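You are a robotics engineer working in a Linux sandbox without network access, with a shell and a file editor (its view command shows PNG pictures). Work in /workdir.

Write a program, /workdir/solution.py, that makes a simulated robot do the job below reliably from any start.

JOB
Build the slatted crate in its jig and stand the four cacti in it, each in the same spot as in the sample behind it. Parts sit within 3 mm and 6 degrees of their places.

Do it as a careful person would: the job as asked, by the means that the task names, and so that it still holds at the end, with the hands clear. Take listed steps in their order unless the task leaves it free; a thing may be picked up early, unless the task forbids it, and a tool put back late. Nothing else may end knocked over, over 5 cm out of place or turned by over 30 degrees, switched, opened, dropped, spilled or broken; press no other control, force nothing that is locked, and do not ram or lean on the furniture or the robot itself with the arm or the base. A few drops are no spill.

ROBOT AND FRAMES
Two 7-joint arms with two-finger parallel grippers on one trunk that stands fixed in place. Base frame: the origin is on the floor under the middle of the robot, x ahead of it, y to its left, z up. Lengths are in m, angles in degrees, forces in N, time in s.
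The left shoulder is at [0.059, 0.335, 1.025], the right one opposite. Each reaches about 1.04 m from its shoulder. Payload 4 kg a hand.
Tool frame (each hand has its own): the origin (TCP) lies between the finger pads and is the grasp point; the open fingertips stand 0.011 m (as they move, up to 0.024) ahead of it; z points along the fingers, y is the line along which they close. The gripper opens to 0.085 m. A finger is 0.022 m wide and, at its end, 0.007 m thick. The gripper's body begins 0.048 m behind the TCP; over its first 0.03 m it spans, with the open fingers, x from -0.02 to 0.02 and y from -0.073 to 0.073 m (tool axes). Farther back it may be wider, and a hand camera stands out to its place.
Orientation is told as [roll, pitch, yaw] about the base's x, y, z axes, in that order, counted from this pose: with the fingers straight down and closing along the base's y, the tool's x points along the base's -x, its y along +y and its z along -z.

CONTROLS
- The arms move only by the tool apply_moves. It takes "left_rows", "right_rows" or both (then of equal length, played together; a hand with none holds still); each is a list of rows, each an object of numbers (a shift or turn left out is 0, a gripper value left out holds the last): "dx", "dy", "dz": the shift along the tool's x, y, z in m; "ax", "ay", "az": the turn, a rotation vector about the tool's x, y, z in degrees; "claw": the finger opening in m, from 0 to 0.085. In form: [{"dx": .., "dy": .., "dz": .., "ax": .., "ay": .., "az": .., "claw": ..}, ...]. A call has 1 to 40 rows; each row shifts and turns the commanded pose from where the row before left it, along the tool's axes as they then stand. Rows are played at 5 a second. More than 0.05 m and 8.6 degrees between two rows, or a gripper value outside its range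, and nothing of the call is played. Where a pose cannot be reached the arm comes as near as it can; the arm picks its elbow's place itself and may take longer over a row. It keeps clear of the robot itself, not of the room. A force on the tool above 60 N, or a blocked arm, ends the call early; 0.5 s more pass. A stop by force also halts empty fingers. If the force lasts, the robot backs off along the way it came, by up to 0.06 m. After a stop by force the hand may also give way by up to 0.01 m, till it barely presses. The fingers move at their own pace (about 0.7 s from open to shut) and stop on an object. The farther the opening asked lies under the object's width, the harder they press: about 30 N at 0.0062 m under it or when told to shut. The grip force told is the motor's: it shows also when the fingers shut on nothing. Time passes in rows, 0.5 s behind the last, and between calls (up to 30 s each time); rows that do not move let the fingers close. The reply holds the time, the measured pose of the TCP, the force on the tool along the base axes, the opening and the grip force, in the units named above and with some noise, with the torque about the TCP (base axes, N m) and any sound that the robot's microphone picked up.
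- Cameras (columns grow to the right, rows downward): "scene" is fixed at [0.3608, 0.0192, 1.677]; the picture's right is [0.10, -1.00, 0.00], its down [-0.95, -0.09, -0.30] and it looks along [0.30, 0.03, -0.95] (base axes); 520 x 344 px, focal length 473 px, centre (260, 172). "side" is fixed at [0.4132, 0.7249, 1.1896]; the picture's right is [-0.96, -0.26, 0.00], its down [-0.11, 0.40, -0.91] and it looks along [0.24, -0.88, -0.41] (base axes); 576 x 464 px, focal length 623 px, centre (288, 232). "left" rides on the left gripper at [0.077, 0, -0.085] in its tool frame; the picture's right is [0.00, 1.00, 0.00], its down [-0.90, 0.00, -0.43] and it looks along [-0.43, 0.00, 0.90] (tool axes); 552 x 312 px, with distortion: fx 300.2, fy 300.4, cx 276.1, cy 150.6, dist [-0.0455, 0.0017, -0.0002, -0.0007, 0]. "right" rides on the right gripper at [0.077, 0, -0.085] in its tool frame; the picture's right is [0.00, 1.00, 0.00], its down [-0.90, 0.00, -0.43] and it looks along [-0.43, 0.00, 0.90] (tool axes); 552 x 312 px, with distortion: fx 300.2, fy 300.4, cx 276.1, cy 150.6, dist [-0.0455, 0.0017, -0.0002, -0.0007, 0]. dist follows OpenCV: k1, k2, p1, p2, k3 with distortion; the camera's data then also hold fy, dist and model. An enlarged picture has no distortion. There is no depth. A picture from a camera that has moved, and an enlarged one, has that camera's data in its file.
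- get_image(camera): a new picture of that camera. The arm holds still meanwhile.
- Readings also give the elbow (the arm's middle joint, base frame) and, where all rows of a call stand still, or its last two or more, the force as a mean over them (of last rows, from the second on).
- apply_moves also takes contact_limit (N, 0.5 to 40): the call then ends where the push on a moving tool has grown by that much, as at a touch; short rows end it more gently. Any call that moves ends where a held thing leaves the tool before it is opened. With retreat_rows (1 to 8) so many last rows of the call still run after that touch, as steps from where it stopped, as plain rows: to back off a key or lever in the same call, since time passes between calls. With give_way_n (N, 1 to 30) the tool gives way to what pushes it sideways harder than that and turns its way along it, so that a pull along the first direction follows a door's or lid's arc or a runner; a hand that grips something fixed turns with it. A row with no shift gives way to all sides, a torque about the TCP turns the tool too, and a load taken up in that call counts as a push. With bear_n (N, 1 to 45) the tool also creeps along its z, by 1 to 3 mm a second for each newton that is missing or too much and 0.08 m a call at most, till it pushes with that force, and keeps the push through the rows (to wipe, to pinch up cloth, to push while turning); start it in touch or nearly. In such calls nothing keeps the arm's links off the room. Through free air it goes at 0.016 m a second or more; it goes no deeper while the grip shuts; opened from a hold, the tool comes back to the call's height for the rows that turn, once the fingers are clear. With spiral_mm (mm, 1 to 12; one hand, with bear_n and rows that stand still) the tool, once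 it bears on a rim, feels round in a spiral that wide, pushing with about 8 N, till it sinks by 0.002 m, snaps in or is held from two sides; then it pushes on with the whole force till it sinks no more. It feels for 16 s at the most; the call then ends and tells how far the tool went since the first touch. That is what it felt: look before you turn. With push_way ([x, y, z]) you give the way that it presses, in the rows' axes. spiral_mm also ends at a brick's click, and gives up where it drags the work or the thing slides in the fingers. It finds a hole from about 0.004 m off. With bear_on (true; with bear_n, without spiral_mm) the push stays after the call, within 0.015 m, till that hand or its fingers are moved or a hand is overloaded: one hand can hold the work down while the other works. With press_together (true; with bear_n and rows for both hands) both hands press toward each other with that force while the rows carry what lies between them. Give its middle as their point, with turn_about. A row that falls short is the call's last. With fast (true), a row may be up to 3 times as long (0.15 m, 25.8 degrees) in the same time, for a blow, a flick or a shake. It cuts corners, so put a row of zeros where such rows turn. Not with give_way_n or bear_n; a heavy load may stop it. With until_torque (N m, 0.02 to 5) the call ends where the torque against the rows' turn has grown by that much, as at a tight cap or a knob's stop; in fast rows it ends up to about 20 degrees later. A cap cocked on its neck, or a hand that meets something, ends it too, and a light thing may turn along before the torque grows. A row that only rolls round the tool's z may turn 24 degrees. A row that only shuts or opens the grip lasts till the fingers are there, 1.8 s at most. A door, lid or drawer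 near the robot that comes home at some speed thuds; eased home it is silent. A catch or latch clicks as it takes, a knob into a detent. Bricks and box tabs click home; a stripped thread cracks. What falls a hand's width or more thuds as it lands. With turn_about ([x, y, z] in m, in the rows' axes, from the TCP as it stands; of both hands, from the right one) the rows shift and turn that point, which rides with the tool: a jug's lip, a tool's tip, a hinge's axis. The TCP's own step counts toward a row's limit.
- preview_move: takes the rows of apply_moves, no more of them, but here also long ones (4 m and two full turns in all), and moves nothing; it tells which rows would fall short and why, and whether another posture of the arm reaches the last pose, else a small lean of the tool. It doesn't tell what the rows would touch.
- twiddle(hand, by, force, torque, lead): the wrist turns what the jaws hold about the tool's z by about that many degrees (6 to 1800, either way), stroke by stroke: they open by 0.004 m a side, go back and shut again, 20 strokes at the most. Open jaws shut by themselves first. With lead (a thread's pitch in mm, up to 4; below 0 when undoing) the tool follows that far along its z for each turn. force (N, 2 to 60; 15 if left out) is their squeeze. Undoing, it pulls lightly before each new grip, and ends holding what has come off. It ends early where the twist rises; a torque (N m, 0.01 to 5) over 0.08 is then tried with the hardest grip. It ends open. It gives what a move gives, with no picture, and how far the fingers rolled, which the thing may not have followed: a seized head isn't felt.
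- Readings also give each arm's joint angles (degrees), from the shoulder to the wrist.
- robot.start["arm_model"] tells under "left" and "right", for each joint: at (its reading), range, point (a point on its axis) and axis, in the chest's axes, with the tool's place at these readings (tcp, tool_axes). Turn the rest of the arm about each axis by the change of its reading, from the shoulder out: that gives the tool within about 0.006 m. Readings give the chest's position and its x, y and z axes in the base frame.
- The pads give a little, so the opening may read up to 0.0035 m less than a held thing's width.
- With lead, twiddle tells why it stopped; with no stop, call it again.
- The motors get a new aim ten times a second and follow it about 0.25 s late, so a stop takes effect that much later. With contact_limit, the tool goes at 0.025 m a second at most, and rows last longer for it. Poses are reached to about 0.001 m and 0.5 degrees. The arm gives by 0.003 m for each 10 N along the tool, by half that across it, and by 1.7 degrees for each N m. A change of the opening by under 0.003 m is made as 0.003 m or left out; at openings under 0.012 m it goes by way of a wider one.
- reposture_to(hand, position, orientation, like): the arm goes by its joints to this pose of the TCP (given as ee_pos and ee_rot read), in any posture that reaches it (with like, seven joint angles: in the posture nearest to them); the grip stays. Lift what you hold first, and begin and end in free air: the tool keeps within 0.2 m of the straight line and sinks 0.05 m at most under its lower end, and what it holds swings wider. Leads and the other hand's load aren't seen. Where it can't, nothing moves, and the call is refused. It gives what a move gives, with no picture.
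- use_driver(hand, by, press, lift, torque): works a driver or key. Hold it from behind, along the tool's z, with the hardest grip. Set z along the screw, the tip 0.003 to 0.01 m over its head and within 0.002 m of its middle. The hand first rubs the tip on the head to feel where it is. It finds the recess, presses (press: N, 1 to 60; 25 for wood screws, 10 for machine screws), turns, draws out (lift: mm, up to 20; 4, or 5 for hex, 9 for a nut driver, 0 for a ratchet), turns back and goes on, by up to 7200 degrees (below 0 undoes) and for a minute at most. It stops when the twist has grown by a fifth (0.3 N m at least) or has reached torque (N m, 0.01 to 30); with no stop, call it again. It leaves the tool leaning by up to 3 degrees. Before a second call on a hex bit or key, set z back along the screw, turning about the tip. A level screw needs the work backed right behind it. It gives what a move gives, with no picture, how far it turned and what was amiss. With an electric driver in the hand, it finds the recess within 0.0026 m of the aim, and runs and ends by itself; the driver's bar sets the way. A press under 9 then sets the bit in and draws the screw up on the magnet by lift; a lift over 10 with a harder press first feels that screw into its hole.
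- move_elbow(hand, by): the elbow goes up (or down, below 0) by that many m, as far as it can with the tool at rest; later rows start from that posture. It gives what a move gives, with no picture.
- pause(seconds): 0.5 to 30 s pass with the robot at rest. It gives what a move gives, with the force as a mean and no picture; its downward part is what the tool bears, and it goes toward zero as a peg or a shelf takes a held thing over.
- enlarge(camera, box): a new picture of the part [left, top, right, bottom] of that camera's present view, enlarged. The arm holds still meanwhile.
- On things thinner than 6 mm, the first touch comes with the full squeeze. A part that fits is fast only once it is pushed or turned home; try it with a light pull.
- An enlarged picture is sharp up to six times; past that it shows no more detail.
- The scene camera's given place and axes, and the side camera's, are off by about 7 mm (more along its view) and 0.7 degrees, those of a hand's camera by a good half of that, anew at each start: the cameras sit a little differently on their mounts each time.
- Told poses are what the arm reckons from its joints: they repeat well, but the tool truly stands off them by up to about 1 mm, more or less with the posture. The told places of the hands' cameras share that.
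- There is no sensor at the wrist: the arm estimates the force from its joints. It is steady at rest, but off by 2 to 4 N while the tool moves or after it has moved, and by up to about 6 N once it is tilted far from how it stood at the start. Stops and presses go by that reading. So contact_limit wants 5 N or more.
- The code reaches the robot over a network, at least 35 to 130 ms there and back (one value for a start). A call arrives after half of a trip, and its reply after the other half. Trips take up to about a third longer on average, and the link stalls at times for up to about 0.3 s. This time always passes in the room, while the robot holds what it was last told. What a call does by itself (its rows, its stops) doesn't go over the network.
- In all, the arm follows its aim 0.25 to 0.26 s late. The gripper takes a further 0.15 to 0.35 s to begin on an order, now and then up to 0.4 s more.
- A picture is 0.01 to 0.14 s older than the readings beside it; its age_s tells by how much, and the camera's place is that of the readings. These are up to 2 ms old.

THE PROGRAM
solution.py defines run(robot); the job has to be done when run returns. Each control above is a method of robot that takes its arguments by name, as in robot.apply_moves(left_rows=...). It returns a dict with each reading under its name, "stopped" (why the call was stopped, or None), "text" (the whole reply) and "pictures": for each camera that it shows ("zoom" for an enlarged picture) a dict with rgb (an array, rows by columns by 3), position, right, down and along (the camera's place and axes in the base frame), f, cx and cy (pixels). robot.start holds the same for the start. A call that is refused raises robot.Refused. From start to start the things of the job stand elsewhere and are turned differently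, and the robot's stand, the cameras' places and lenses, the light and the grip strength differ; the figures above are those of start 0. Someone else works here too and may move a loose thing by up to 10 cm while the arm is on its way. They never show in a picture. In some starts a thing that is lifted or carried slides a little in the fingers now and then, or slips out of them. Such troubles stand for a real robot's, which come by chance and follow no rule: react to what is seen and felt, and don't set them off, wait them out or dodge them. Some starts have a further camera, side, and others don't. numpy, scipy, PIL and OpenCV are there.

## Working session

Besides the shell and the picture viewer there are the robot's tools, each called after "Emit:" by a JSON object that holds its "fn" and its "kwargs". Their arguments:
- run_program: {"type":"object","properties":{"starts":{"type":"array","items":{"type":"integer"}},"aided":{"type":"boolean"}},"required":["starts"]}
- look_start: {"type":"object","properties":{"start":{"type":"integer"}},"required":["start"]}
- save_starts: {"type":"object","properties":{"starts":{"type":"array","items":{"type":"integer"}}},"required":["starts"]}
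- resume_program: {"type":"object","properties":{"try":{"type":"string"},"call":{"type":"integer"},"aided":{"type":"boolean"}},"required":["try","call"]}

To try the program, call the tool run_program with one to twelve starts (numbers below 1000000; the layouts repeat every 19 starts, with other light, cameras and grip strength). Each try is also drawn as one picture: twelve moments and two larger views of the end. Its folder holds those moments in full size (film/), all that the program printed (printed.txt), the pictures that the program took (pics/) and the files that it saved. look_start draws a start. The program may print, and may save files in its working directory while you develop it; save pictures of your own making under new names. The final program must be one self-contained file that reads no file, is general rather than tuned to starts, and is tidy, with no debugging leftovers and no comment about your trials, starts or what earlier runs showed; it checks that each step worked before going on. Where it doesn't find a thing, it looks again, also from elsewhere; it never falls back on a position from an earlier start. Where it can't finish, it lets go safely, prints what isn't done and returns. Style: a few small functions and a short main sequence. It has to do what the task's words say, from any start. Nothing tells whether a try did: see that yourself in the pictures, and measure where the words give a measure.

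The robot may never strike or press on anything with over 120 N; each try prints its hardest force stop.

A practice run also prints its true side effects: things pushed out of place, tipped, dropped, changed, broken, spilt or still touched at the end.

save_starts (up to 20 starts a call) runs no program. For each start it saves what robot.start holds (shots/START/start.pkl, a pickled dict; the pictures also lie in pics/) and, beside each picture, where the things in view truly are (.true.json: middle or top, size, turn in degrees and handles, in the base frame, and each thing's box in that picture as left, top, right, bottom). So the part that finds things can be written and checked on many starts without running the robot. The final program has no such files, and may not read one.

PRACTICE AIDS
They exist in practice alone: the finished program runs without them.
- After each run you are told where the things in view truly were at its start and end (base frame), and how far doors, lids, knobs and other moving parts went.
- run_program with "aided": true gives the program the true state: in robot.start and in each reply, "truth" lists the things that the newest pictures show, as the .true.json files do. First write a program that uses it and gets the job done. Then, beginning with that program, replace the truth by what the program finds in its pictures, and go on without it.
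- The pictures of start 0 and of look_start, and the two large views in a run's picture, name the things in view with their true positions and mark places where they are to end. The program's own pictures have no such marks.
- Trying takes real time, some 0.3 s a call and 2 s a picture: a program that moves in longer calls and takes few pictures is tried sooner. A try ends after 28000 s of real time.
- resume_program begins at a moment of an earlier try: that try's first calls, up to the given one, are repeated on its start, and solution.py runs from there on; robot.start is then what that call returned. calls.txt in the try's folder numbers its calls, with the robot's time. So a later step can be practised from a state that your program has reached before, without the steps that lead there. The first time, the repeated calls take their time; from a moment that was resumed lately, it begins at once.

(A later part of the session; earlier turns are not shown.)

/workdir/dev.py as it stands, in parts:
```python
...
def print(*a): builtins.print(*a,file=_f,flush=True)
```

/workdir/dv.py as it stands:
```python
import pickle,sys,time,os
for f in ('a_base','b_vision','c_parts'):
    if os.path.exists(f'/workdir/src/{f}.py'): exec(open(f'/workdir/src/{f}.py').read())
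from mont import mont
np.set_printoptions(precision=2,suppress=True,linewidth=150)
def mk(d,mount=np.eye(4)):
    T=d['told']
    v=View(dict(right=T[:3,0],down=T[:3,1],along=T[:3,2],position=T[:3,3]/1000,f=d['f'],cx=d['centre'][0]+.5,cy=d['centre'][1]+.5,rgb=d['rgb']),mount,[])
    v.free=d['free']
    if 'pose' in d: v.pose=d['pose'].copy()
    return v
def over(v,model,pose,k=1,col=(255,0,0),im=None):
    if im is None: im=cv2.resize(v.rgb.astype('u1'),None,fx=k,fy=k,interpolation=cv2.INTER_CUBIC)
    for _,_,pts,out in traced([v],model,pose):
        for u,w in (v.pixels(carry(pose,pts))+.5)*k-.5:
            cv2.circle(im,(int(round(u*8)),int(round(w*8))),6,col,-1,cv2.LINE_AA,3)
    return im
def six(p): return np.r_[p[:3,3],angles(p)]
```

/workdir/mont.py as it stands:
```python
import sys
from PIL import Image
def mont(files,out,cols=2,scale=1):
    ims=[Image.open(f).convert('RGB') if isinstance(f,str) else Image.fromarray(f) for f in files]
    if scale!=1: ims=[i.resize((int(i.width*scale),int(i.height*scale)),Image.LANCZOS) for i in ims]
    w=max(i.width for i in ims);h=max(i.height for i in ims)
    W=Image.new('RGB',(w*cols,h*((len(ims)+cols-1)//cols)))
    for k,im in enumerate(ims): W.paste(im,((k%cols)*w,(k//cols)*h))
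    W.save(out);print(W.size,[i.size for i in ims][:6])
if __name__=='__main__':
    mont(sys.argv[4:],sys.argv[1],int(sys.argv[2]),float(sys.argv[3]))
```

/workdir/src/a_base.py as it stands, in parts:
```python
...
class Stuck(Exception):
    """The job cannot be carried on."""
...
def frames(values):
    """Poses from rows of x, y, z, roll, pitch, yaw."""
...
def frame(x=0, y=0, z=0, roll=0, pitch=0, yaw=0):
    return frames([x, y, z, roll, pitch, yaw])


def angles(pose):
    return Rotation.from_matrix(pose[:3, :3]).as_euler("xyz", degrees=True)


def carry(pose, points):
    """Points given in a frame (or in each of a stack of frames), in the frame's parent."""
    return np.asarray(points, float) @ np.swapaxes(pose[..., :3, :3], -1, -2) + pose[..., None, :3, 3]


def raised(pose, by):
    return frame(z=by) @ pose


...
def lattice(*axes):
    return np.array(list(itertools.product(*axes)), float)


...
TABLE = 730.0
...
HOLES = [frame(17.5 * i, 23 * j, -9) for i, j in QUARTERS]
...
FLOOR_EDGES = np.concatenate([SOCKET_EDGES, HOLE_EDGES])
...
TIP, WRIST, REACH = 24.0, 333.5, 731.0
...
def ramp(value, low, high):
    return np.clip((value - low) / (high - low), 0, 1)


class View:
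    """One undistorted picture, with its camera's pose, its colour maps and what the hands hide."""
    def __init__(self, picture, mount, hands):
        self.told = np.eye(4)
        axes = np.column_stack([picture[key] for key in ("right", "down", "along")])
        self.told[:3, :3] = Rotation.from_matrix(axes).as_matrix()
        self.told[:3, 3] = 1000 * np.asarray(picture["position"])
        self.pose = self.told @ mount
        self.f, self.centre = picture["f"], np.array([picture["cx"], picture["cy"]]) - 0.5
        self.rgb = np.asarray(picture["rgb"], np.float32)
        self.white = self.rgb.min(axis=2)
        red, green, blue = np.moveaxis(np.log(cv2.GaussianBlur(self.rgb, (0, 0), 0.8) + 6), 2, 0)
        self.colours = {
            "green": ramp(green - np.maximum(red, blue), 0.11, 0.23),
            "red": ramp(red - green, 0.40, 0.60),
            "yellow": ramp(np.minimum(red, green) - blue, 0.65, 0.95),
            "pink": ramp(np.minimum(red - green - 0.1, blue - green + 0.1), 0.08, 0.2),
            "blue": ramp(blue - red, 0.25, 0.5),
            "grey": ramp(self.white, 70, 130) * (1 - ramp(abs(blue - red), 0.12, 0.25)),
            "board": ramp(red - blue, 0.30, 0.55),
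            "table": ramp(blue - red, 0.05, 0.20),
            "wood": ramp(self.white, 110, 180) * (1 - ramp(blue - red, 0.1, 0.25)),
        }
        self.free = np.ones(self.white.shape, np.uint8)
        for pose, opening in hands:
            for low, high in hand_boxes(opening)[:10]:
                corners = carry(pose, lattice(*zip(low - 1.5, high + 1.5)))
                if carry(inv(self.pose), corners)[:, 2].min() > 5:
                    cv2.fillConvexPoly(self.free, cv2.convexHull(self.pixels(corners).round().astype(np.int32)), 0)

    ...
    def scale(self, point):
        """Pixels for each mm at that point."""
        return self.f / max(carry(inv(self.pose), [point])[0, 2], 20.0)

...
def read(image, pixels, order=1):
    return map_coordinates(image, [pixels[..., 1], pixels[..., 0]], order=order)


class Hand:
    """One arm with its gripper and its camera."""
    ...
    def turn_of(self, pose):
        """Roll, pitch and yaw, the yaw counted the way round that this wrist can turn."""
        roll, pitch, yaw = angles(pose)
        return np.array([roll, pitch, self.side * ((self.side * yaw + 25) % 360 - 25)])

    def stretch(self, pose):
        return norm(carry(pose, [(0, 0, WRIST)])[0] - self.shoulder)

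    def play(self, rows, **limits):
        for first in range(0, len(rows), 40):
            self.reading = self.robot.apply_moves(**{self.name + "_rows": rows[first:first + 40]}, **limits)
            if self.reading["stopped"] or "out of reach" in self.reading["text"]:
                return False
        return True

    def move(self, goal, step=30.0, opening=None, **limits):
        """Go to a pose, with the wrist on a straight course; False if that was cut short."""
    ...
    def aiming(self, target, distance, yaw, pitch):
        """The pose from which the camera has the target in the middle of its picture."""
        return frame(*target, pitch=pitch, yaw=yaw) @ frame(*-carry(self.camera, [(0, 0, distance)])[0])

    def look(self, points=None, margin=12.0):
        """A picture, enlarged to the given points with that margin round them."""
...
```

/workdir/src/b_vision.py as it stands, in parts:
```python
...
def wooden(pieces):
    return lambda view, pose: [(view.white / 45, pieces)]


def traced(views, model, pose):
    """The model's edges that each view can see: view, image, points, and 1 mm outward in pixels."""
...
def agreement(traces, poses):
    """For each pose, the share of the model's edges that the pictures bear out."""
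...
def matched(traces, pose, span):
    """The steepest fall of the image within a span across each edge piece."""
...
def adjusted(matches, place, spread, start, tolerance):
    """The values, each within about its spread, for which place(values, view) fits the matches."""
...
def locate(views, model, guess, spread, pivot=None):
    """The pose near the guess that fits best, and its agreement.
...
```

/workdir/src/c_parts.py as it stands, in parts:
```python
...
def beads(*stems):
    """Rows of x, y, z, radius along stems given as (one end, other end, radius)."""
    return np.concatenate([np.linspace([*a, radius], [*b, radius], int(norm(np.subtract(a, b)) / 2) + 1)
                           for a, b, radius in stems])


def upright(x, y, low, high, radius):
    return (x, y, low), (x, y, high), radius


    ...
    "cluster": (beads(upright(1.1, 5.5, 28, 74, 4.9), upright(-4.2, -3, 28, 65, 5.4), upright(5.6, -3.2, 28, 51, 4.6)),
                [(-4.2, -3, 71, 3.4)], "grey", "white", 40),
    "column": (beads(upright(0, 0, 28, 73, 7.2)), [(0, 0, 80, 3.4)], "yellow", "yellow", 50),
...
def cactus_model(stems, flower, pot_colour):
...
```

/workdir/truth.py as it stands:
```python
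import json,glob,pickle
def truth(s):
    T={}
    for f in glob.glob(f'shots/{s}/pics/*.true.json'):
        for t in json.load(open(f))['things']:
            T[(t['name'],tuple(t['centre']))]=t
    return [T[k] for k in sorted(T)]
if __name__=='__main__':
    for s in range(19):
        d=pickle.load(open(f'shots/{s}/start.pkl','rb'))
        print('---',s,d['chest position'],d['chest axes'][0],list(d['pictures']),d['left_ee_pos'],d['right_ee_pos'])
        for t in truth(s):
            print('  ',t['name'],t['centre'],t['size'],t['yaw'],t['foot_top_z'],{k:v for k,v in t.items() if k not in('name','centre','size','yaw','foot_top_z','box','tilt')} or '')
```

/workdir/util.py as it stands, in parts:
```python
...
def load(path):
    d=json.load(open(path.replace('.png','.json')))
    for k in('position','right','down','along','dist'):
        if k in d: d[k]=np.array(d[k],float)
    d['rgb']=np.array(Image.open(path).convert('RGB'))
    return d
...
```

View /workdir/v/a.png

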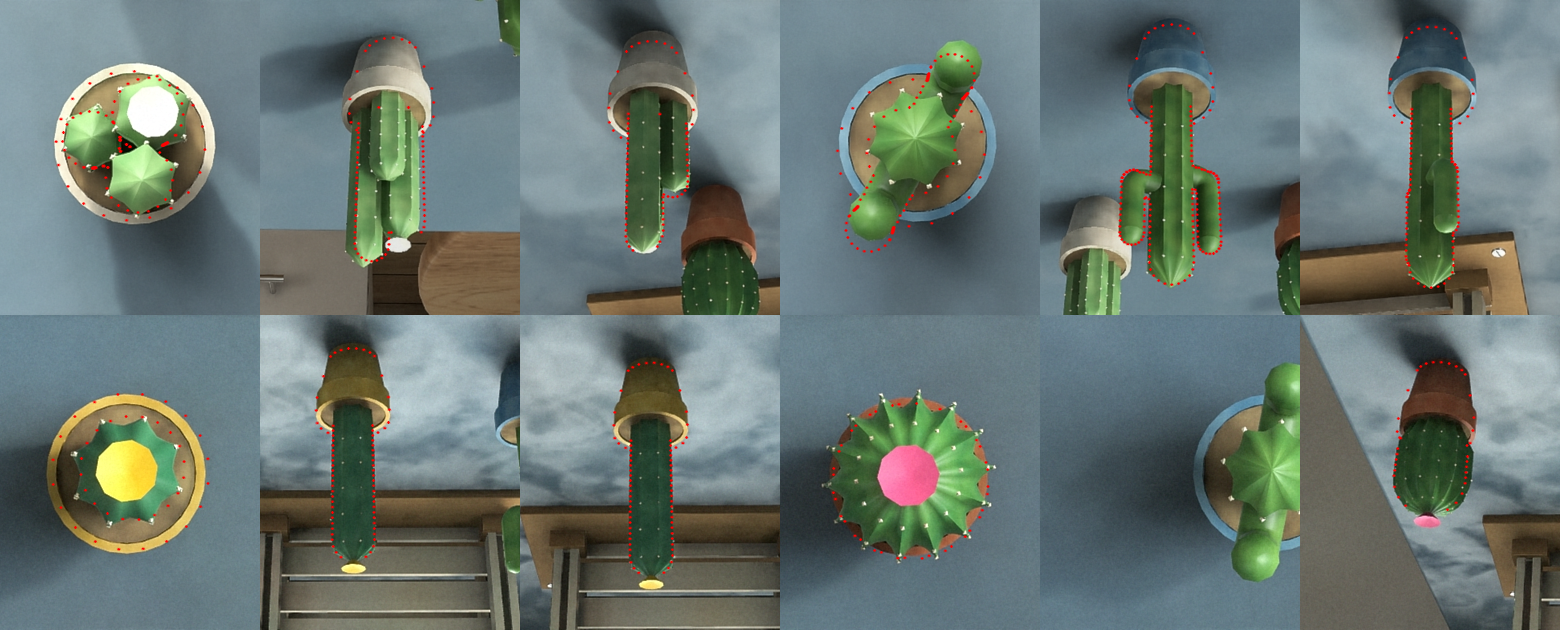

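```bash
cd /workdir; cat > src/d_survey.py <<'E'


# ---------------------------------------------------------------- surveying the table

def ring(half_x, half_y, z):
    shares = np.linspace(-1, 1, 5)
    return np.r_[lattice(half_x * shares, [-half_y, half_y], [z]), lattice([-half_x, half_x], half_y * shares, [z])]


def axis(*heights):
    return lattice([0], [0], heights)


# A pattern lists a colour, its weight, and the points over a thing's foot that show it.
JIG_LOOK = [("board", 1, ring(61, 78, 6)), ("wood", 1, ring(42, 56, 16)), ("table", 0.5, ring(76, 96, 0))]
SLAT_RACK_LOOK = [("board", 1, ring(105, 52, 5)), ("board", 0.5, lattice([0], [-36, 0, 36], [5])),
                  ("table", 1, ring(118, 65, 0))]
SIDE_RACK_LOOK = [("board", 1, ring(46, 73, 5)), ("table", 0.5, ring(58, 86, 0)), ("green", -1, ring(20, 50, 60)),
                  ("wood", 1, lattice([-17.5, 30.5], np.linspace(-60, 60, 7), [55, 67]))]


def evidence(views, pattern, spots):
    """How well the views show a pattern standing at each of the spots."""
    total = 0
    for colour, weight, points in pattern:
        shown, seen = 0, 0.2
        for view in views:
            pixels = view.pixels(spots[:, None] + points)
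            free = read(view.free, pixels, order=0)
            shown, seen = shown + free * read(view.colours[colour], pixels), seen + free
        total = total + weight * (shown / seen).mean(axis=1)
    return total / sum(max(weight, 0) for _, weight, _ in pattern)


def table_spots(step):
    return lattice(np.arange(480, 980, step), np.arange(-480, 420, step), [TABLE])


def find_fixture(views, pattern):
    """Where a jig or rack stands on the table, and how clear that is."""
    spots = table_spots(8)
    spots = spots[evidence(views, pattern, spots).argmax()] + lattice(*[np.arange(-8, 9, 2)] * 2, [0])
    scores = evidence(views, pattern, spots)
    return frame(*spots[scores.argmax()]), scores.max()


def crown(kind):
    """The pattern of a cactus's top."""
    stems, flower, _, colour, _ = KINDS[kind]
    top = (stems[:, 2] + stems[:, 3]).max()
    pattern = [("green", 1, axis(top - 24, top - 18, top - 12))]
    if flower:
        return pattern + [(colour, 1, axis(flower[0][2]) + 3 * lattice([-1, 0, 1], [-1, 0, 1], [0]))]
    return pattern + [("green", 0.5, axis(top - 6, top - 3))]


def read_sample(views, crate):
    """The sample's pose, the kind of cactus in each of its holes, and how clear that is."""
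    xs, ys = crate[0, 3] + np.arange(90, 320, 2.0), crate[1, 3] + np.arange(-200, 200, 2.0)
    spots = lattice(xs, ys, [TABLE + 28])
    maps = {kind: evidence(views, crown(kind), spots).reshape(len(xs), -1) for kind in KINDS}
    best = (-1, None, None)
    for yaw in range(-42, 43, 3):
        offsets = [np.round((frame(yaw=yaw) @ hole)[:2, 3] / 2).astype(int) for hole in HOLES]
        for order in itertools.permutations(KINDS):
            scores = sum(np.roll(maps[kind], -offset, (0, 1)) for kind, offset in zip(order, offsets)) / 4
            if scores.max() > best[0]:
                best = (scores.max(), frame(*spots[scores.argmax()], yaw=yaw), order)
    return best[1], best[2], best[0]


def find_cactus(views, kind, spots):
    """The best fit of a cactus standing at one of the spots, and its agreement."""
    stems, flower, pot, _, _ = KINDS[kind]
    top, model = (stems[:, 2] + stems[:, 3]).max(), cactus_model(stems, flower, pot)
    pattern = crown(kind) + [("green", 0.7, axis(32, 42)), (pot, 0.7, axis(4, 10)), ("green", -1, axis(top + 14, top + 22))]
    scores, fits = evidence(views, pattern, spots), []
    for _ in range(3):
        spot = spots[scores.argmax()]
        scores[norm(spots - spot, axis=1) < 20] = -1
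        yaws = range(0, 360, 30) if np.abs(stems[:, :2]).max() else [0]
        fits += [locate(views, model, frame(*spot, yaw=yaw), [6, 6, 0, 0, 0, 16 * (len(yaws) > 1)]) for yaw in yaws]
    return max(fits, key=lambda fit: fit[1])
E
sed -i "s/'c_parts')/'c_parts','d_survey')/" dv.py
cat > t4.py <<'E'
from dv import *
from truth import truth
mounts=pickle.load(open('v/mounts.pkl','rb'))
for st,y0 in((1,-90),(3,60)):
  D=pickle.load(open(f'runs/008_start{st}/survey.pkl','rb'))
  vs=[mk(D['L'],mounts[st,'left']),mk(D['R'],mounts[st,'right'])]
  t=time.time()
  for L in(JIG_LOOK,SLAT_RACK_LOOK,SIDE_RACK_LOOK):
    p,s=find_fixture(vs,L);print(p[:2,3]-[0,y0],round(s,2))
  print(time.time()-t);t=time.time()
  zs=[mk(D['Ls'],mounts[st,'left']),mk(D['Rs'],mounts[st,'right'])]
  p,o,s=read_sample(zs,frame(678,y0,748));print(six(p),o,s,time.time()-t);t=time.time()
  sp=table_spots(3);sp=sp[(np.abs(carry(inv(p),sp)[:,:2])>[60,74]).any(axis=1)]
  for k in KINDS:
    q,s=find_cactus(vs,k,sp);T=[x for x in truth(st) if k in x['name']][0];print(k,six(q)[[0,1,5]],round(s,2),T['centre'],T['yaw'])
  print(time.time()-t)
E
python3 t4.py
```

```text
[674.   0.] 0.67
[686. 186.] 0.56
[658.   4.] 0.49
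0.27812981605529785Traceback (most recent call last):
  File "/workdir/t4.py", line 12, in <module>
    p,o,s=read_sample(zs,frame(678,y0,748));print(six(p),o,s,time.time()-t);t=time.time()
          ~~~~~~~~~~~^^^^^^^^^^^^^^^^^^^^^^
  File "<string>", line 61, in read_sample
  File "<string>", line 30, in evidence
KeyError: 'white'
```

```bash
cd /workdir; sed -i 's/"grey", "white", 40/"grey", "grey", 40/' src/c_parts.py; cat > t5.py <<'E'
from dv import *
ims=[]
for st,y0 in((1,-90),(3,60)):
  D=pickle.load(open(f'runs/008_start{st}/survey.pkl','rb'))
  for k in'LR':
    v=mk(D[k]);c=v.colours
    ims+=[v.rgb.astype('u1'),(np.dstack([c['board'],c['wood'],c['table']])*255*(0.3+0.7*v.free[...,None])).astype('u1')]
mont(ims,'v/a.png',2,1)
E
python3 t5.py
```

```text
(1104, 1260) [(552, 315), (552, 315), (552, 315), (552, 315), (552, 315), (552, 315)]
```

View /workdir/v/a.png

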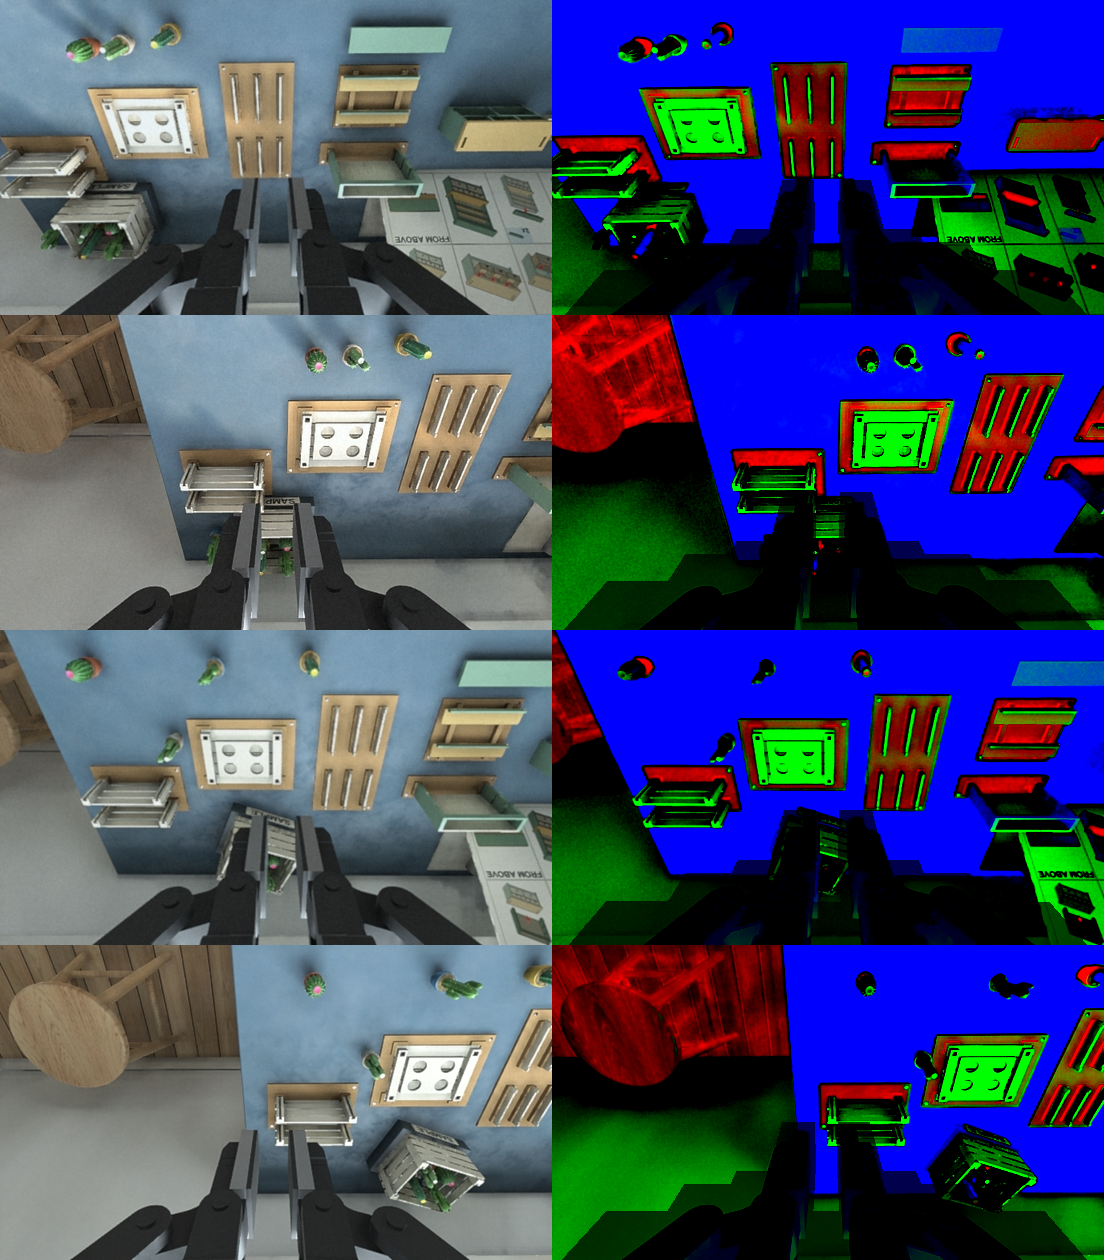

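```bash
cd /workdir; python3 - <<'E'
s=open('src/a_base.py').read()
s=s.replace('ramp(red - blue, 0.30, 0.55)','ramp(red - blue, 0.18, 0.36)')
open('src/a_base.py','w').write(s)
s=open('src/d_survey.py').read()
a=s.index('JIG_LOOK =');b=s.index('def evidence')
s=s[:a]+'''JIG_LOOK = [("board", 1, ring(61, 78, 6)), ("wood", 1, ring(42, 56, 16)), ("table", 0.5, ring(76, 96, 0))]
SLAT_RACK_LOOK = [("board", 1, ring(105, 52, 5)), ("table", 1, ring(118, 65, 0)),
                  ("board", 0.5, lattice([-80, -40, 0, 40, 80], [-18, 18], [5]))]
SIDE_RACK_LOOK = [("board", 1, ring(46, 73, 5)[:15]), ("table", 1, ring(58, 86, 0)[:15]),
                  ("table", -1, ring(25, 60, 60)), ("board", -1, ring(20, 50, 55)), ("green", -1, ring(25, 60, 65)),
                  ("wood", 0.5, lattice([-25, 23], [-58, 58], [73]))]


'''+s[b:]
s=s.replace('''def find_fixture(views, pattern):
    """Where a jig or rack stands on the table, and how clear that is."""
    spots = table_spots(8)
''','''def find_fixture(views, pattern, taken):
    """Where a jig or rack stands on the table, away from the poses taken, and how clear that is."""
    spots = table_spots(8)
    for pose in taken:
        spots = spots[norm(spots - pose[:3, 3], axis=1) > 120]
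''')
open('src/d_survey.py','w').write(s)
E
cat > t6.py <<'E'
from dv import *
from truth import truth
for st in range(19):
    d=pickle.load(open(f'shots/{st}/start.pkl','rb'));vs=[]
    y0=1000*[t for t in truth(st) if 'side' in t['name']][0]['centre'][1]+195
    for h in('left','right'):
        p=dict(d['pictures'][h]);K=np.array([[p['f'],0,p['cx']],[0,p['f'],p['cy']],[0,0,1]]);p['rgb']=cv2.undistort(p['rgb'],K,p['dist'])
        vs.append(View(p,np.eye(4),[(frame(*1000*np.array(d[h+'_ee_pos']),*d[h+'_ee_rot'])@frame(z=-12),85)]))
    tk=[];o=[]
    for L in(JIG_LOOK,SLAT_RACK_LOOK,SIDE_RACK_LOOK):
        p,s=find_fixture(vs,L,tk);tk.append(p);o.append((int(p[0,3]),int(p[1,3]-y0),round(float(s),2)))
    print(st,o)
E
python3 t6.py; sed -i 's/p,s=find_fixture(vs,L);/p,s=find_fixture(vs,L,[] if L is JIG_LOOK else [frame(678,y0,730)]);/' t4.py; python3 t4.py
```

```text
0 [(674, 8, 0.66), (680, 188, 0.75), (758, -196, 0.54)]
1 [(672, 2, 0.72), (682, 194, 0.67), (752, -194, 0.69)]
2 [(674, 8, 0.66), (672, 188, 0.69), (746, -190, 0.59)]
3 [(676, 8, 0.68), (678, 190, 0.76), (760, -192, 0.71)]
4 [(678, -6, 0.72), (682, 182, 0.74), (750, -196, 0.63)]
5 [(680, -14, 0.57), (684, 182, 0.75), (754, -198, 0.71)]
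6 [(678, 6, 0.65), (686, 186, 0.79), (758, -196, 0.44)]
7 [(678, 0, 0.57), (680, 182, 0.68), (762, -192, 0.62)]
8 [(678, 4, 0.68), (684, 184, 0.65), (760, -198, 0.67)]
9 [(672, 0, 0.8), (674, 188, 0.76), (744, -192, 0.73)]
10 [(674, 0, 0.75), (682, 182, 0.7), (754, -198, 0.69)]
11 [(672, -2, 0.62), (678, 186, 0.7), (752, -194, 0.64)]
12 [(676, 6, 0.79), (682, 188, 0.79), (750, -194, 0.63)]
13 [(670, 10, 0.65), (676, 188, 0.76), (744, -186, 0.58)]
14 [(670, -4, 0.7), (682, 182, 0.71), (748, -198, 0.59)]
15 [(674, -4, 0.66), (680, 184, 0.76), (748, -200, 0.7)]
16 [(672, 0, 0.76), (676, 188, 0.77), (750, -196, 0.71)]
17 [(678, 6, 0.69), (686, 188, 0.7), (746, -192, 0.78)]
18 [(688, 4, 0.7), (686, 192, 0.68), (756, -194, 0.47)]
[674.   0.] 0.85
[686. 186.] 0.79
[ 750. -198.] 0.68
0.24973106384277344
[ 856. -202.  758.    0.    0.   15.] ('saguaro', 'barrel', 'column', 'cluster') 0.6147517304654273 0.260225772857666
barrel [ 541.48 -144.82   -0.  ] 0.37 [0.543, -0.144, 0.76] -61.0
cluster [ 897.58 -269.77  -91.87] 0.41 [0.539, -0.093, 0.77] -15.0
column [525.36 -23.84  -0.  ] 0.53 [0.525, -0.022, 0.772] 58.0
saguaro [ 918.72 -263.19  122.04] 0.38 [0.892, -0.32, 0.777] -150.0
2.9287071228027344
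[678.   2.] 0.82
[688. 186.] 0.79
[ 748. -200.] 0.71
0.2036728858947754
[868.  86. 758.   0.   0. -30.] ('saguaro', 'column', 'barrel', 'cluster') 0.653073381732911 0.22056198120117188
barrel [ 526.73 -149.1    -0.  ] 0.31 [0.529, -0.147, 0.76] -141.0
cluster [ 643.31  -50.87 -126.12] 0.41 [0.644, -0.049, 0.77] -152.0
column [646.32 -52.14   0.  ] 0.51 [0.521, 0.162, 0.772] -138.0
saguaro [530.76  28.55 -56.38] 0.46 [0.528, 0.032, 0.777] -56.0
3.6281368732452393
```

```bash
cd /workdir; python3 - <<'E'
s=open('src/a_base.py').read()
s=s.replace('''    def play(self, rows''','''    def reaching(self, pose, pivot):
        """The pose, leant about a point toward the shoulder as far as it takes to reach it."""
        hinge = np.cross(pose[:3, 2], self.shoulder - pivot)
        lean = np.eye(4)
        lean[:3, :3] = Rotation.from_rotvec(hinge / norm(hinge), degrees=True).as_matrix()
        for _ in range(40):
            if self.stretch(pose) > REACH:
                pose = frame(*pivot) @ lean @ frame(*-pivot) @ pose
        return pose

    def play(self, rows''')
s=s.replace('''        return frame(*target, pitch=pitch, yaw=yaw) @ frame(*-carry(self.camera, [(0, 0, distance)])[0])
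''','''        pose = frame(*target, pitch=pitch, yaw=yaw) @ frame(*-carry(self.camera, [(0, 0, distance)])[0])
        return self.reaching(pose, np.array(target))

    def rest(self):
        self.move(frame(450, 360 * self.side, 1020))
''')
open('src/a_base.py','w').write(s)
E
cat >> src/d_survey.py <<'E'


def calibrate(hand, crate):
    """Learn how the hand's camera sits on its mount, from the crate's floor; gives the floor's pose."""
    floor, matches = wooden(FLOOR_EDGES), []
    hand.other.rest()
    for yaw, pitch, distance in ((0, -12, 290), (90, 10, 260), (270, 0, 270), (180, 25, 250)):
        hand.move(hand.aiming(crate[:3, 3], distance, yaw * hand.side, pitch), opening=6)
        view = hand.look(carry(crate, FLOOR_EDGES[:, 0]), 20)
        pose, _ = locate([view], floor, crate, [22, 22, 0, 0, 0, 6])
        pose, score = locate([view], floor, pose, [4, 4, 14, 1, 1, 1])
        if score > 0.5:
            matches += matched(traced([view], floor, pose), pose, 0.7)
    if len(matches) < 3:
        raise Stuck("the crate's floor cannot be made out")

    def place(values, view):
        return view.pose @ inv(view.told @ frames(values[:6])) @ crate @ frames(values[6:])

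    values, spread = np.zeros(12), np.array([12, 12, 25, 2, 2, 2, 30, 30, 0.3, 0.1, 0.1, 10])
    for tolerance in (10, 2, 0.4):
        values = adjusted(matches, place, spread, values, tolerance)
    hand.mount = frames(values[:6])
    return crate @ frames(values[6:])
E
cat > src/t_survey.py <<'E'
import pickle
def run(robot):
    L,R=Hand(robot,'left'),Hand(robot,'right');L.other,R.other=R,L
    out={}
    def keep(k,v):
        out[k]=dict(told=v.told,pose=v.pose,f=v.f,centre=v.centre,rgb=v.rgb.astype('u1'),free=v.free);return v
    vs=[]
    for h in(L,R): h.move(h.aiming((660,160*h.side-30,750),470,0,4),opening=6)
    jig,s=find_fixture([h.look() for h in(L,R)],JIG_LOOK,[]);print(jig[:3,3],s)
    crate=raised(jig,18)
    for h in(L,R):
        c=calibrate(h,crate);print(h.name,c[:3,3].round(1),angles(c).round(2),h.mount[:3,3].round(1),angles(h.mount).round(2))
    crate=c;y0=crate[1,3];R.rest()
    for n,(x,d,p) in enumerate(((640,470,4),(860,520,-14))):
        for h in(L,R): h.move(h.aiming((x,y0-50+160*h.side,750),d,0,p))
        for h in(L,R): keep(f'{h.name}{n}',h.look())
    for h in(L,R): keep(h.name+'S',h.look(lattice([820,930],[y0-160,y0+110],[820]),0))
    L.rest();T=out['truth']=robot.start['truth']
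    if DETAIL:
      for t in T:
        if 'cactus' in t['name'] and t['centre'][0]<.7:
            k=t['name'].split()[2];c=1000*np.array([*t['centre'][:2],.773]);P=c+lattice([-14,14],[-14,14],[-43,50])
            for i,(yaw,p) in enumerate(((0,25),(0,-25),(-90,-25),(-270,-25),(-180,60))):
                if R.move(R.aiming(c,300,yaw,p)): keep(f'{k}{i}',R.look(P,3))
      for i,x in enumerate((733,781)):
        g=frame(x,y0-195,835,pitch=10*i,yaw=-90);R.move(raised(R.pose,0)); R.move(R.reaching(raised(g,60),raised(g,60)[:3,3]),opening=13);R.move(R.reaching(g,g[:3,3]));keep(f'side{i}',R.look(lattice([x-15,x+15],[y0-261,y0-129],[803]),8))
      R.move(frame(600,-250,950,yaw=-90));R.rest()
      for i,x in enumerate((626,740)):
        g=frame(x,y0+185,790,pitch=10*i,yaw=180);L.move(L.reaching(raised(g,100),raised(g,100)[:3,3]),opening=13);L.move(g);keep(f'slat{i}',L.look(lattice([x-40,x+40],[y0+175,y0+195],[754]),8));L.move(L.reaching(raised(g,100),raised(g,100)[:3,3]))
    pickle.dump(out,open('survey.pkl','wb'))
DETAIL=True
E
cat src/a_base.py src/b_vision.py src/c_parts.py src/d_survey.py src/t_survey.py > solution.py
```

```text
(no output)
```

Emit:
{"fn": "run_program", "kwargs": {"starts": [16,18], "aided": true}}

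```text
start 16: the program ran to its end; ended at 185 s after 85 calls; force stops 0; side effects: none; picture: runs/009_start16/film.png
truly, at the start (base frame, m): slatted crate side middle [0.726, -0.135, 0.769], turned -90.0 degrees; slatted crate side middle [0.774, -0.135, 0.769], turned -90.0 degrees; eared end slat middle [0.626, 0.281, 0.744], turned -90.0 degrees; eared end slat middle [0.626, 0.245, 0.744], turned -90.0 degrees; eared end slat middle [0.626, 0.209, 0.744], turned -90.0 degrees; eared end slat middle [0.74, 0.281, 0.744], turned -90.0 degrees; eared end slat middle [0.74, 0.245, 0.744], turned -90.0 degrees; eared end slat middle [0.74, 0.209, 0.744], turned -90.0 degrees; big potted barrel cactus middle [0.577, 0.111, 0.76], turned 159.0 degrees; big potted cluster cactus middle [0.597, -0.006, 0.77], turned -15.0 degrees; big potted saguaro cactus middle [0.582, -0.21, 0.777], turned 175.0 degrees; big potted column cactus middle [0.624, -0.123, 0.772], turned -45.0 degrees; crate floor middle [0.678, 0.06, 0.742], turned -90.0 degrees; dresser cornice middle [0.537, 0.45, 0.739], turned -90.0 degrees; dresser shelf middle [0.601, 0.435, 0.748], turned -90.0 degrees; dresser shelf middle [0.659, 0.435, 0.748], turned -90.0 degrees
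truly, at the end (base frame, m): slatted crate side middle [0.726, -0.135, 0.769], turned -90.0 degrees; slatted crate side middle [0.774, -0.135, 0.769], turned -90.0 degrees; eared end slat middle [0.626, 0.281, 0.744], turned -90.0 degrees; eared end slat middle [0.626, 0.245, 0.744], turned -90.0 degrees; eared end slat middle [0.626, 0.209, 0.744], turned -90.0 degrees; eared end slat middle [0.74, 0.281, 0.744], turned -90.0 degrees; eared end slat middle [0.74, 0.245, 0.744], turned -90.0 degrees; eared end slat middle [0.74, 0.209, 0.744], turned -90.0 degrees; big potted barrel cactus middle [0.577, 0.111, 0.76], turned 159.0 degrees; big potted cluster cactus middle [0.597, -0.006, 0.77], turned -15.0 degrees; big potted saguaro cactus middle [0.582, -0.21, 0.777], turned 175.0 degrees; big potted column cactus middle [0.624, -0.123, 0.772], turned -45.0 degrees; plate rack middle [0.74, 0.435, 0.787], turned -90.0 degrees; finished sample crate middle [0.828, 0.106, 0.792], turned -85.0 degrees; crate floor middle [0.678, 0.06, 0.742], turned -90.0 degrees; dresser shelf middle [0.659, 0.435, 0.748], turned -90.0 degrees
[672.  62. 730.] 0.8077724486589432
left [677.9  60.5 747.9] [-0.   -0.01 -0.01] [-2.4  3.8  3.8] [ 0.04 -0.21 -0.12]
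right [678.1  59.3 748. ] [-0.01 -0.    0.22] [-0.8  2.2  1.9] [ 0.11  0.5  -0.11]

start 18: the program ran to its end; ended at 186 s after 87 calls; force stops 0; side effects: none; picture: runs/009_start18/film.png
truly, at the start (base frame, m): slatted crate side middle [0.726, -0.185, 0.769], turned -90.0 degrees; slatted crate side middle [0.774, -0.185, 0.769], turned -90.0 degrees; eared end slat middle [0.626, 0.231, 0.744], turned -90.0 degrees; eared end slat middle [0.626, 0.195, 0.744], turned -90.0 degrees; eared end slat middle [0.626, 0.159, 0.744], turned -90.0 degrees; eared end slat middle [0.74, 0.231, 0.744], turned -90.0 degrees; eared end slat middle [0.74, 0.195, 0.744], turned -90.0 degrees; eared end slat middle [0.74, 0.159, 0.744], turned -90.0 degrees; big potted barrel cactus middle [0.592, -0.002, 0.76], turned 48.0 degrees; big potted cluster cactus middle [0.536, 0.066, 0.77], turned -167.0 degrees; big potted saguaro cactus middle [0.564, -0.233, 0.777], turned 81.0 degrees; big potted column cactus middle [0.679, -0.159, 0.772], turned 120.0 degrees; dresser cornice middle [0.537, 0.4, 0.739], turned -90.0 degrees; dresser shelf middle [0.601, 0.385, 0.748], turned -90.0 degrees; crate floor middle [0.678, 0.01, 0.742], turned -90.0 degrees; dresser shelf middle [0.659, 0.385, 0.748], turned -90.0 degrees
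truly, at the end (base frame, m): slatted crate side middle [0.726, -0.185, 0.769], turned -90.0 degrees; slatted crate side middle [0.774, -0.185, 0.769], turned -90.0 degrees; eared end slat middle [0.626, 0.231, 0.744], turned -90.0 degrees; eared end slat middle [0.626, 0.195, 0.744], turned -90.0 degrees; eared end slat middle [0.626, 0.159, 0.744], turned -90.0 degrees; eared end slat middle [0.74, 0.231, 0.744], turned -90.0 degrees; eared end slat middle [0.74, 0.195, 0.744], turned -90.0 degrees; eared end slat middle [0.74, 0.159, 0.744], turned -90.0 degrees; big potted barrel cactus middle [0.592, -0.002, 0.76], turned 48.0 degrees; big potted cluster cactus middle [0.536, 0.066, 0.77], turned -167.0 degrees; big potted saguaro cactus middle [0.564, -0.233, 0.777], turned 81.0 degrees; big potted column cactus middle [0.679, -0.159, 0.772], turned 120.0 degrees; plate rack middle [0.74, 0.385, 0.787], turned -90.0 degrees; finished sample crate middle [0.881, 0.095, 0.792], turned -85.0 degrees; crate floor middle [0.678, 0.01, 0.742], turned -90.0 degrees; dresser shelf middle [0.659, 0.385, 0.748], turned -90.0 degrees
[684.  16. 730.] 0.7889267643292743
left [678.4   9.7 747.9] [-0.01 -0.01  0.46] [-3.8 -0.9  0. ] [ 0.27  0.02 -0.34]
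right [678.3  10.5 748.1] [-0.    0.   -0.01] [-1.5 -1.3  3. ] [ 0.65  0.44 -0.54]
```

```bash
cd /workdir; cat > t7.py <<'E'
from dv import *
ims=[]
st=int(sys.argv[1])
D=pickle.load(open(f'runs/009_start{st}/survey.pkl','rb'))
for k in KINDS:
    T=[x for x in D['truth'] if k in x['name']][0]
    vs=[mk(D[k+str(i)]) for i in range(5) if k+str(i) in D]
    mod=cactus_model(*KINDS[k][:3]);g=frame(*1000*np.array(T['centre'][:2]),730,yaw=T['yaw'])
    p,s=locate(vs,mod,g,[4,4,0,0,0,10]);print(k,six(inv(g)@p),round(s,2),[round(agreement(list(traced([v],mod,p)),p[None])[0],2) for v in vs])
    for v in vs:
        im=over(v,mod,p);u=int(v.pixels(carry(p,[(0,0,40)]))[0,0]);u=min(max(u,110),440);ims.append(im[:,u-110:u+110])
mont(ims,'v/a.png',7,1)
E
python3 t7.py 16
```

```text
barrel [-0.5   1.15  0.   -0.   -0.   -0.61] 0.28 [np.float64(0.34), np.float64(0.24), np.float64(0.28), np.float64(0.22), np.float64(0.29)]
cluster [ 0.78 -0.09 -0.   -0.   -0.   -1.85] 0.48 [np.float64(0.53), np.float64(0.57), np.float64(0.29)]
column [-0.06 -0.1  -0.   -0.    0.    0.14] 0.46 [np.float64(0.22), np.float64(0.45), np.float64(0.61)]
saguaro [ 0.27 -0.3   0.   -0.   -0.   -6.77] 0.58 [np.float64(0.63), np.float64(0.55)]
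(1540, 630) [(220, 315), (220, 315), (220, 315), (220, 315), (220, 315), (220, 315)]
```

View /workdir/v/a.png

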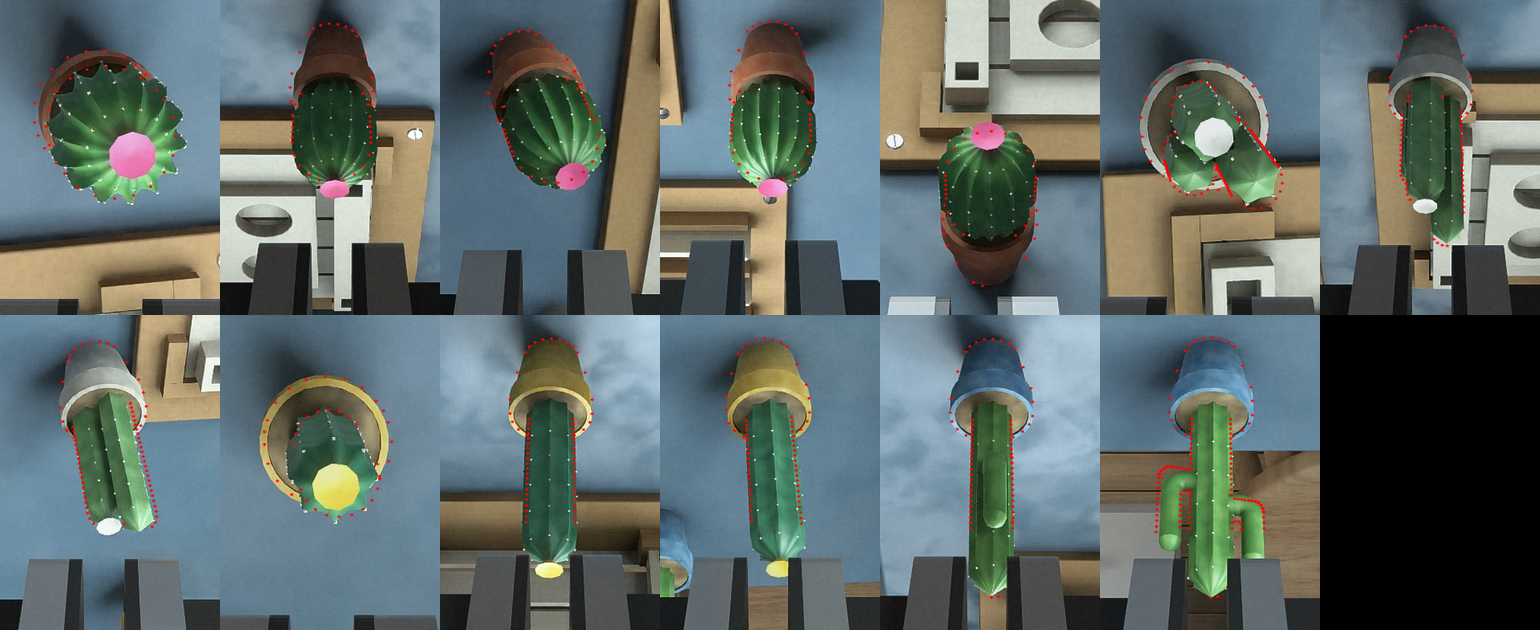

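```bash
cd /workdir; sed -n 30,75p runs/009_start16/calls.txt | cut -c1-200; cat > t8.py <<'E'
from dv import *
DD=[pickle.load(open(f'runs/009_start{st}/survey.pkl','rb')) for st in(16,18)]
def fit(k,make,x0):
    x=np.array(x0,float);inst=[]
    for D in DD:
        T=[t for t in D['truth'] if k in t['name']][0]
        for i in range(5):
            if k+str(i) in D: inst.append([mk(D[k+str(i)]),frame(*1000*np.array(T['centre'][:2]),730,yaw=T['yaw'])])
    def cost(x):
        mod=cactus_model(make(x),KINDS[k][1],KINDS[k][2]);e=[]
        for v,p in inst:
            for _,pts,found,across in matched(list(traced([v],mod,p))[:1],p,2.5):
                w=norm(across,axis=1)*v.scale(p[:3,3]);g=((v.pixels(carry(p,pts))-found)*across).sum(1)
                e.append(np.log1p((g[w>.5]/0.7)**2))
        return np.concatenate(e).mean()
    for it in range(3):
        mod=cactus_model(make(x),KINDS[k][1],KINDS[k][2])
        for q in inst: q[1]=locate([q[0]],mod,q[1],[1.5,1.5,0,0,0,0])[0]
        for step in(.8,.3):
          for j in range(len(x)):
            c=[cost(x+np.eye(len(x))[j]*d) for d in(0,-step,step)];x[j]+=(0,-step,step)[np.argmin(c)]
    print(k,x,cost(x),len(inst))
fit('barrel',lambda x:np.array([(0,0,z,r) for z,r in np.linspace([x[0],x[1]],[x[2],x[3]],5).tolist()+np.linspace([x[2],x[3]],[x[4],x[5]],4)[1:].tolist()]),[32,12,40,13.2,45,11.8])
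fit('column',lambda x:beads(upright(0,0,28,x[0],x[1])),[73,7.2])
fit('saguaro',lambda x:beads(upright(0,0,28,x[0],x[1]),upright(x[2],0,x[3],x[4],x[5]),upright(-x[2],0,x[6],x[7],x[5]),((0,0,x[3]),(x[2],0,x[3]),x[5]),((0,0,x[6]),(-x[2],0,x[6]),x[5])),[87,6.2,12.6,54,76,3.4,63,81])
fit('cluster',lambda x:beads(*[upright(x[i],x[i+1],28,x[i+2],x[i+3]) for i in(0,4,8)]),[1.1,5.5,74,4.9,-4.2,-3,65,5.4,5.6,-3.2,51,4.6])
E
time python3 t8.py
```

```text
30 65.0 s enlarge
31 65.0 s enlarge
32 65.1 s enlarge
33 65.2 s enlarge
34 67.8 s apply_moves
35 70.7 s apply_moves
36 70.7 s enlarge
37 73.9 s apply_moves
38 73.9 s enlarge
39 78.1 s apply_moves
40 78.1 s enlarge
41 84.7 s apply_moves
42 84.8 s enlarge
43 90.3 s apply_moves
44 90.4 s enlarge
45 97.4 s apply_moves
46 97.4 s enlarge
47 100.7 s apply_moves
48 100.7 s enlarge
49 104.3 s apply_moves
50 104.4 s enlarge
51 108.2 s apply_moves
52 111.1 s apply_moves
53 117.9 s apply_moves
54 121.5 s apply_moves
55 121.6 s enlarge
56 124.9 s apply_moves
57 125.0 s enlarge
58 129.4 s apply_moves
59 132.9 s apply_moves
60 139.8 s apply_moves
61 139.9 s enlarge
62 143.3 s apply_moves
63 143.4 s enlarge
64 147.0 s apply_moves
65 147.1 s enlarge
66 151.1 s apply_moves
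67 154.6 s apply_moves
68 155.6 s apply_moves
69 160.7 s apply_moves
70 161.8 s apply_moves
71 161.9 s enlarge
72 162.9 s apply_moves
73 164.2 s apply_moves
74 165.6 s apply_moves
75 165.6 s enlarge
barrel [33.1 12.  40.5 13.2 45.8 12.9] 0.45924741138383346 10
column [72.2  7.5] 0.22148190688155514 7
saguaro [85.9  6.2 11.8 55.4 77.7  3.4 65.1 80.2] 0.25845085638629084 5
cluster [ 1.1  5.2 72.9  4.9 -4.  -2.2 62.8  5.4  5.9 -2.7 49.6  4.3] 0.3210744835895172 6
real	0m5.797s
user	0m5.902s
sys	0m0.092s
```

```bash
cd /workdir; cat > src/t_reach.py <<'E'
def run(robot):
    L,R=Hand(robot,'left'),Hand(robot,'right');L.other,R.other=R,L
    L.rest();c=np.array([597,-6,773.])
    for yaw,p in((0,-25),(-90,-25),(-270,-25),(-180,60),(0,25)):
        ok=R.move(R.aiming(c,300,yaw,p));r=R.reading
        print(yaw,p,ok,r['right_joint angles'],R.pose[:3,3].round(),R.turn_of(R.pose).round())
        if not ok: print(r['stopped'],'|',r['text'].split('time:')[0][:500])
E
cat src/a_base.py src/t_reach.py > solution.py
```

```text
(no output)
```

Emit:
{"fn": "run_program", "kwargs": {"starts": [16]}}

```text
start 16: the program ran to its end; ended at 28 s after 6 calls; force stops 0; side effects: none; picture: runs/010_start16/film.png
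truly, at the start (base frame, m): slatted crate side middle [0.726, -0.135, 0.769], turned -90.0 degrees; slatted crate side middle [0.774, -0.135, 0.769], turned -90.0 degrees; eared end slat middle [0.626, 0.281, 0.744], turned -90.0 degrees; eared end slat middle [0.626, 0.245, 0.744], turned -90.0 degrees; eared end slat middle [0.626, 0.209, 0.744], turned -90.0 degrees; eared end slat middle [0.74, 0.281, 0.744], turned -90.0 degrees; eared end slat middle [0.74, 0.245, 0.744], turned -90.0 degrees; eared end slat middle [0.74, 0.209, 0.744], turned -90.0 degrees; big potted barrel cactus middle [0.577, 0.111, 0.76], turned 159.0 degrees; big potted cluster cactus middle [0.597, -0.006, 0.77], turned -15.0 degrees; big potted saguaro cactus middle [0.582, -0.21, 0.777], turned 175.0 degrees; big potted column cactus middle [0.624, -0.123, 0.772], turned -45.0 degrees; crate floor middle [0.678, 0.06, 0.742], turned -90.0 degrees; dresser cornice middle [0.537, 0.45, 0.739], turned -90.0 degrees; dresser shelf middle [0.601, 0.435, 0.748], turned -90.0 degrees; dresser shelf middle [0.659, 0.435, 0.748], turned -90.0 degrees
truly, at the end (base frame, m): slatted crate side middle [0.726, -0.135, 0.769], turned -90.0 degrees; slatted crate side middle [0.774, -0.135, 0.769], turned -90.0 degrees; eared end slat middle [0.626, 0.281, 0.744], turned -90.0 degrees; eared end slat middle [0.626, 0.245, 0.744], turned -90.0 degrees; eared end slat middle [0.626, 0.209, 0.744], turned -90.0 degrees; eared end slat middle [0.74, 0.281, 0.744], turned -90.0 degrees; eared end slat middle [0.74, 0.245, 0.744], turned -90.0 degrees; eared end slat middle [0.74, 0.209, 0.744], turned -90.0 degrees; big potted barrel cactus middle [0.577, 0.111, 0.76], turned 159.0 degrees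; big potted cluster cactus middle [0.597, -0.006, 0.77], turned -15.0 degrees; big potted saguaro cactus middle [0.582, -0.21, 0.777], turned 175.0 degrees; big potted column cactus middle [0.624, -0.123, 0.772], turned -45.0 degrees; crate floor middle [0.678, 0.06, 0.742], turned -90.0 degrees; dresser cornice middle [0.537, 0.45, 0.739], turned -90.0 degrees; finished sample crate middle [0.828, 0.106, 0.792], turned -85.0 degrees; dresser shelf middle [0.601, 0.435, 0.748], turned -90.0 degrees
0 -25 True [36.2, 28.0, -18.5, 102.7, 43.7, 42.7, 97.7] [481.  -5. 898.] [ -0. -25.   0.]
-90 -25 True [48.4, 66.9, -2.0, 17.3, 20.8, 103.2, 46.2] [571.  93. 908.] [  8. -18. -89.]
-270 -25 True [19.1, 39.8, 21.4, 80.4, -42.5, 67.2, -73.6] [ 598. -122.  899.] [  -0.  -25. -270.]
-180 60 True [74.3, 36.2, 9.3, 125.0, 100.0, 48.8, -159.2] [481.  -6. 899.] [   0.   60. -180.]
0 25 True [26.4, 63.0, 14.6, 18.2, 155.6, -112.1, -26.0] [593. -19. 944.] [ 5. 16. -0.]
```

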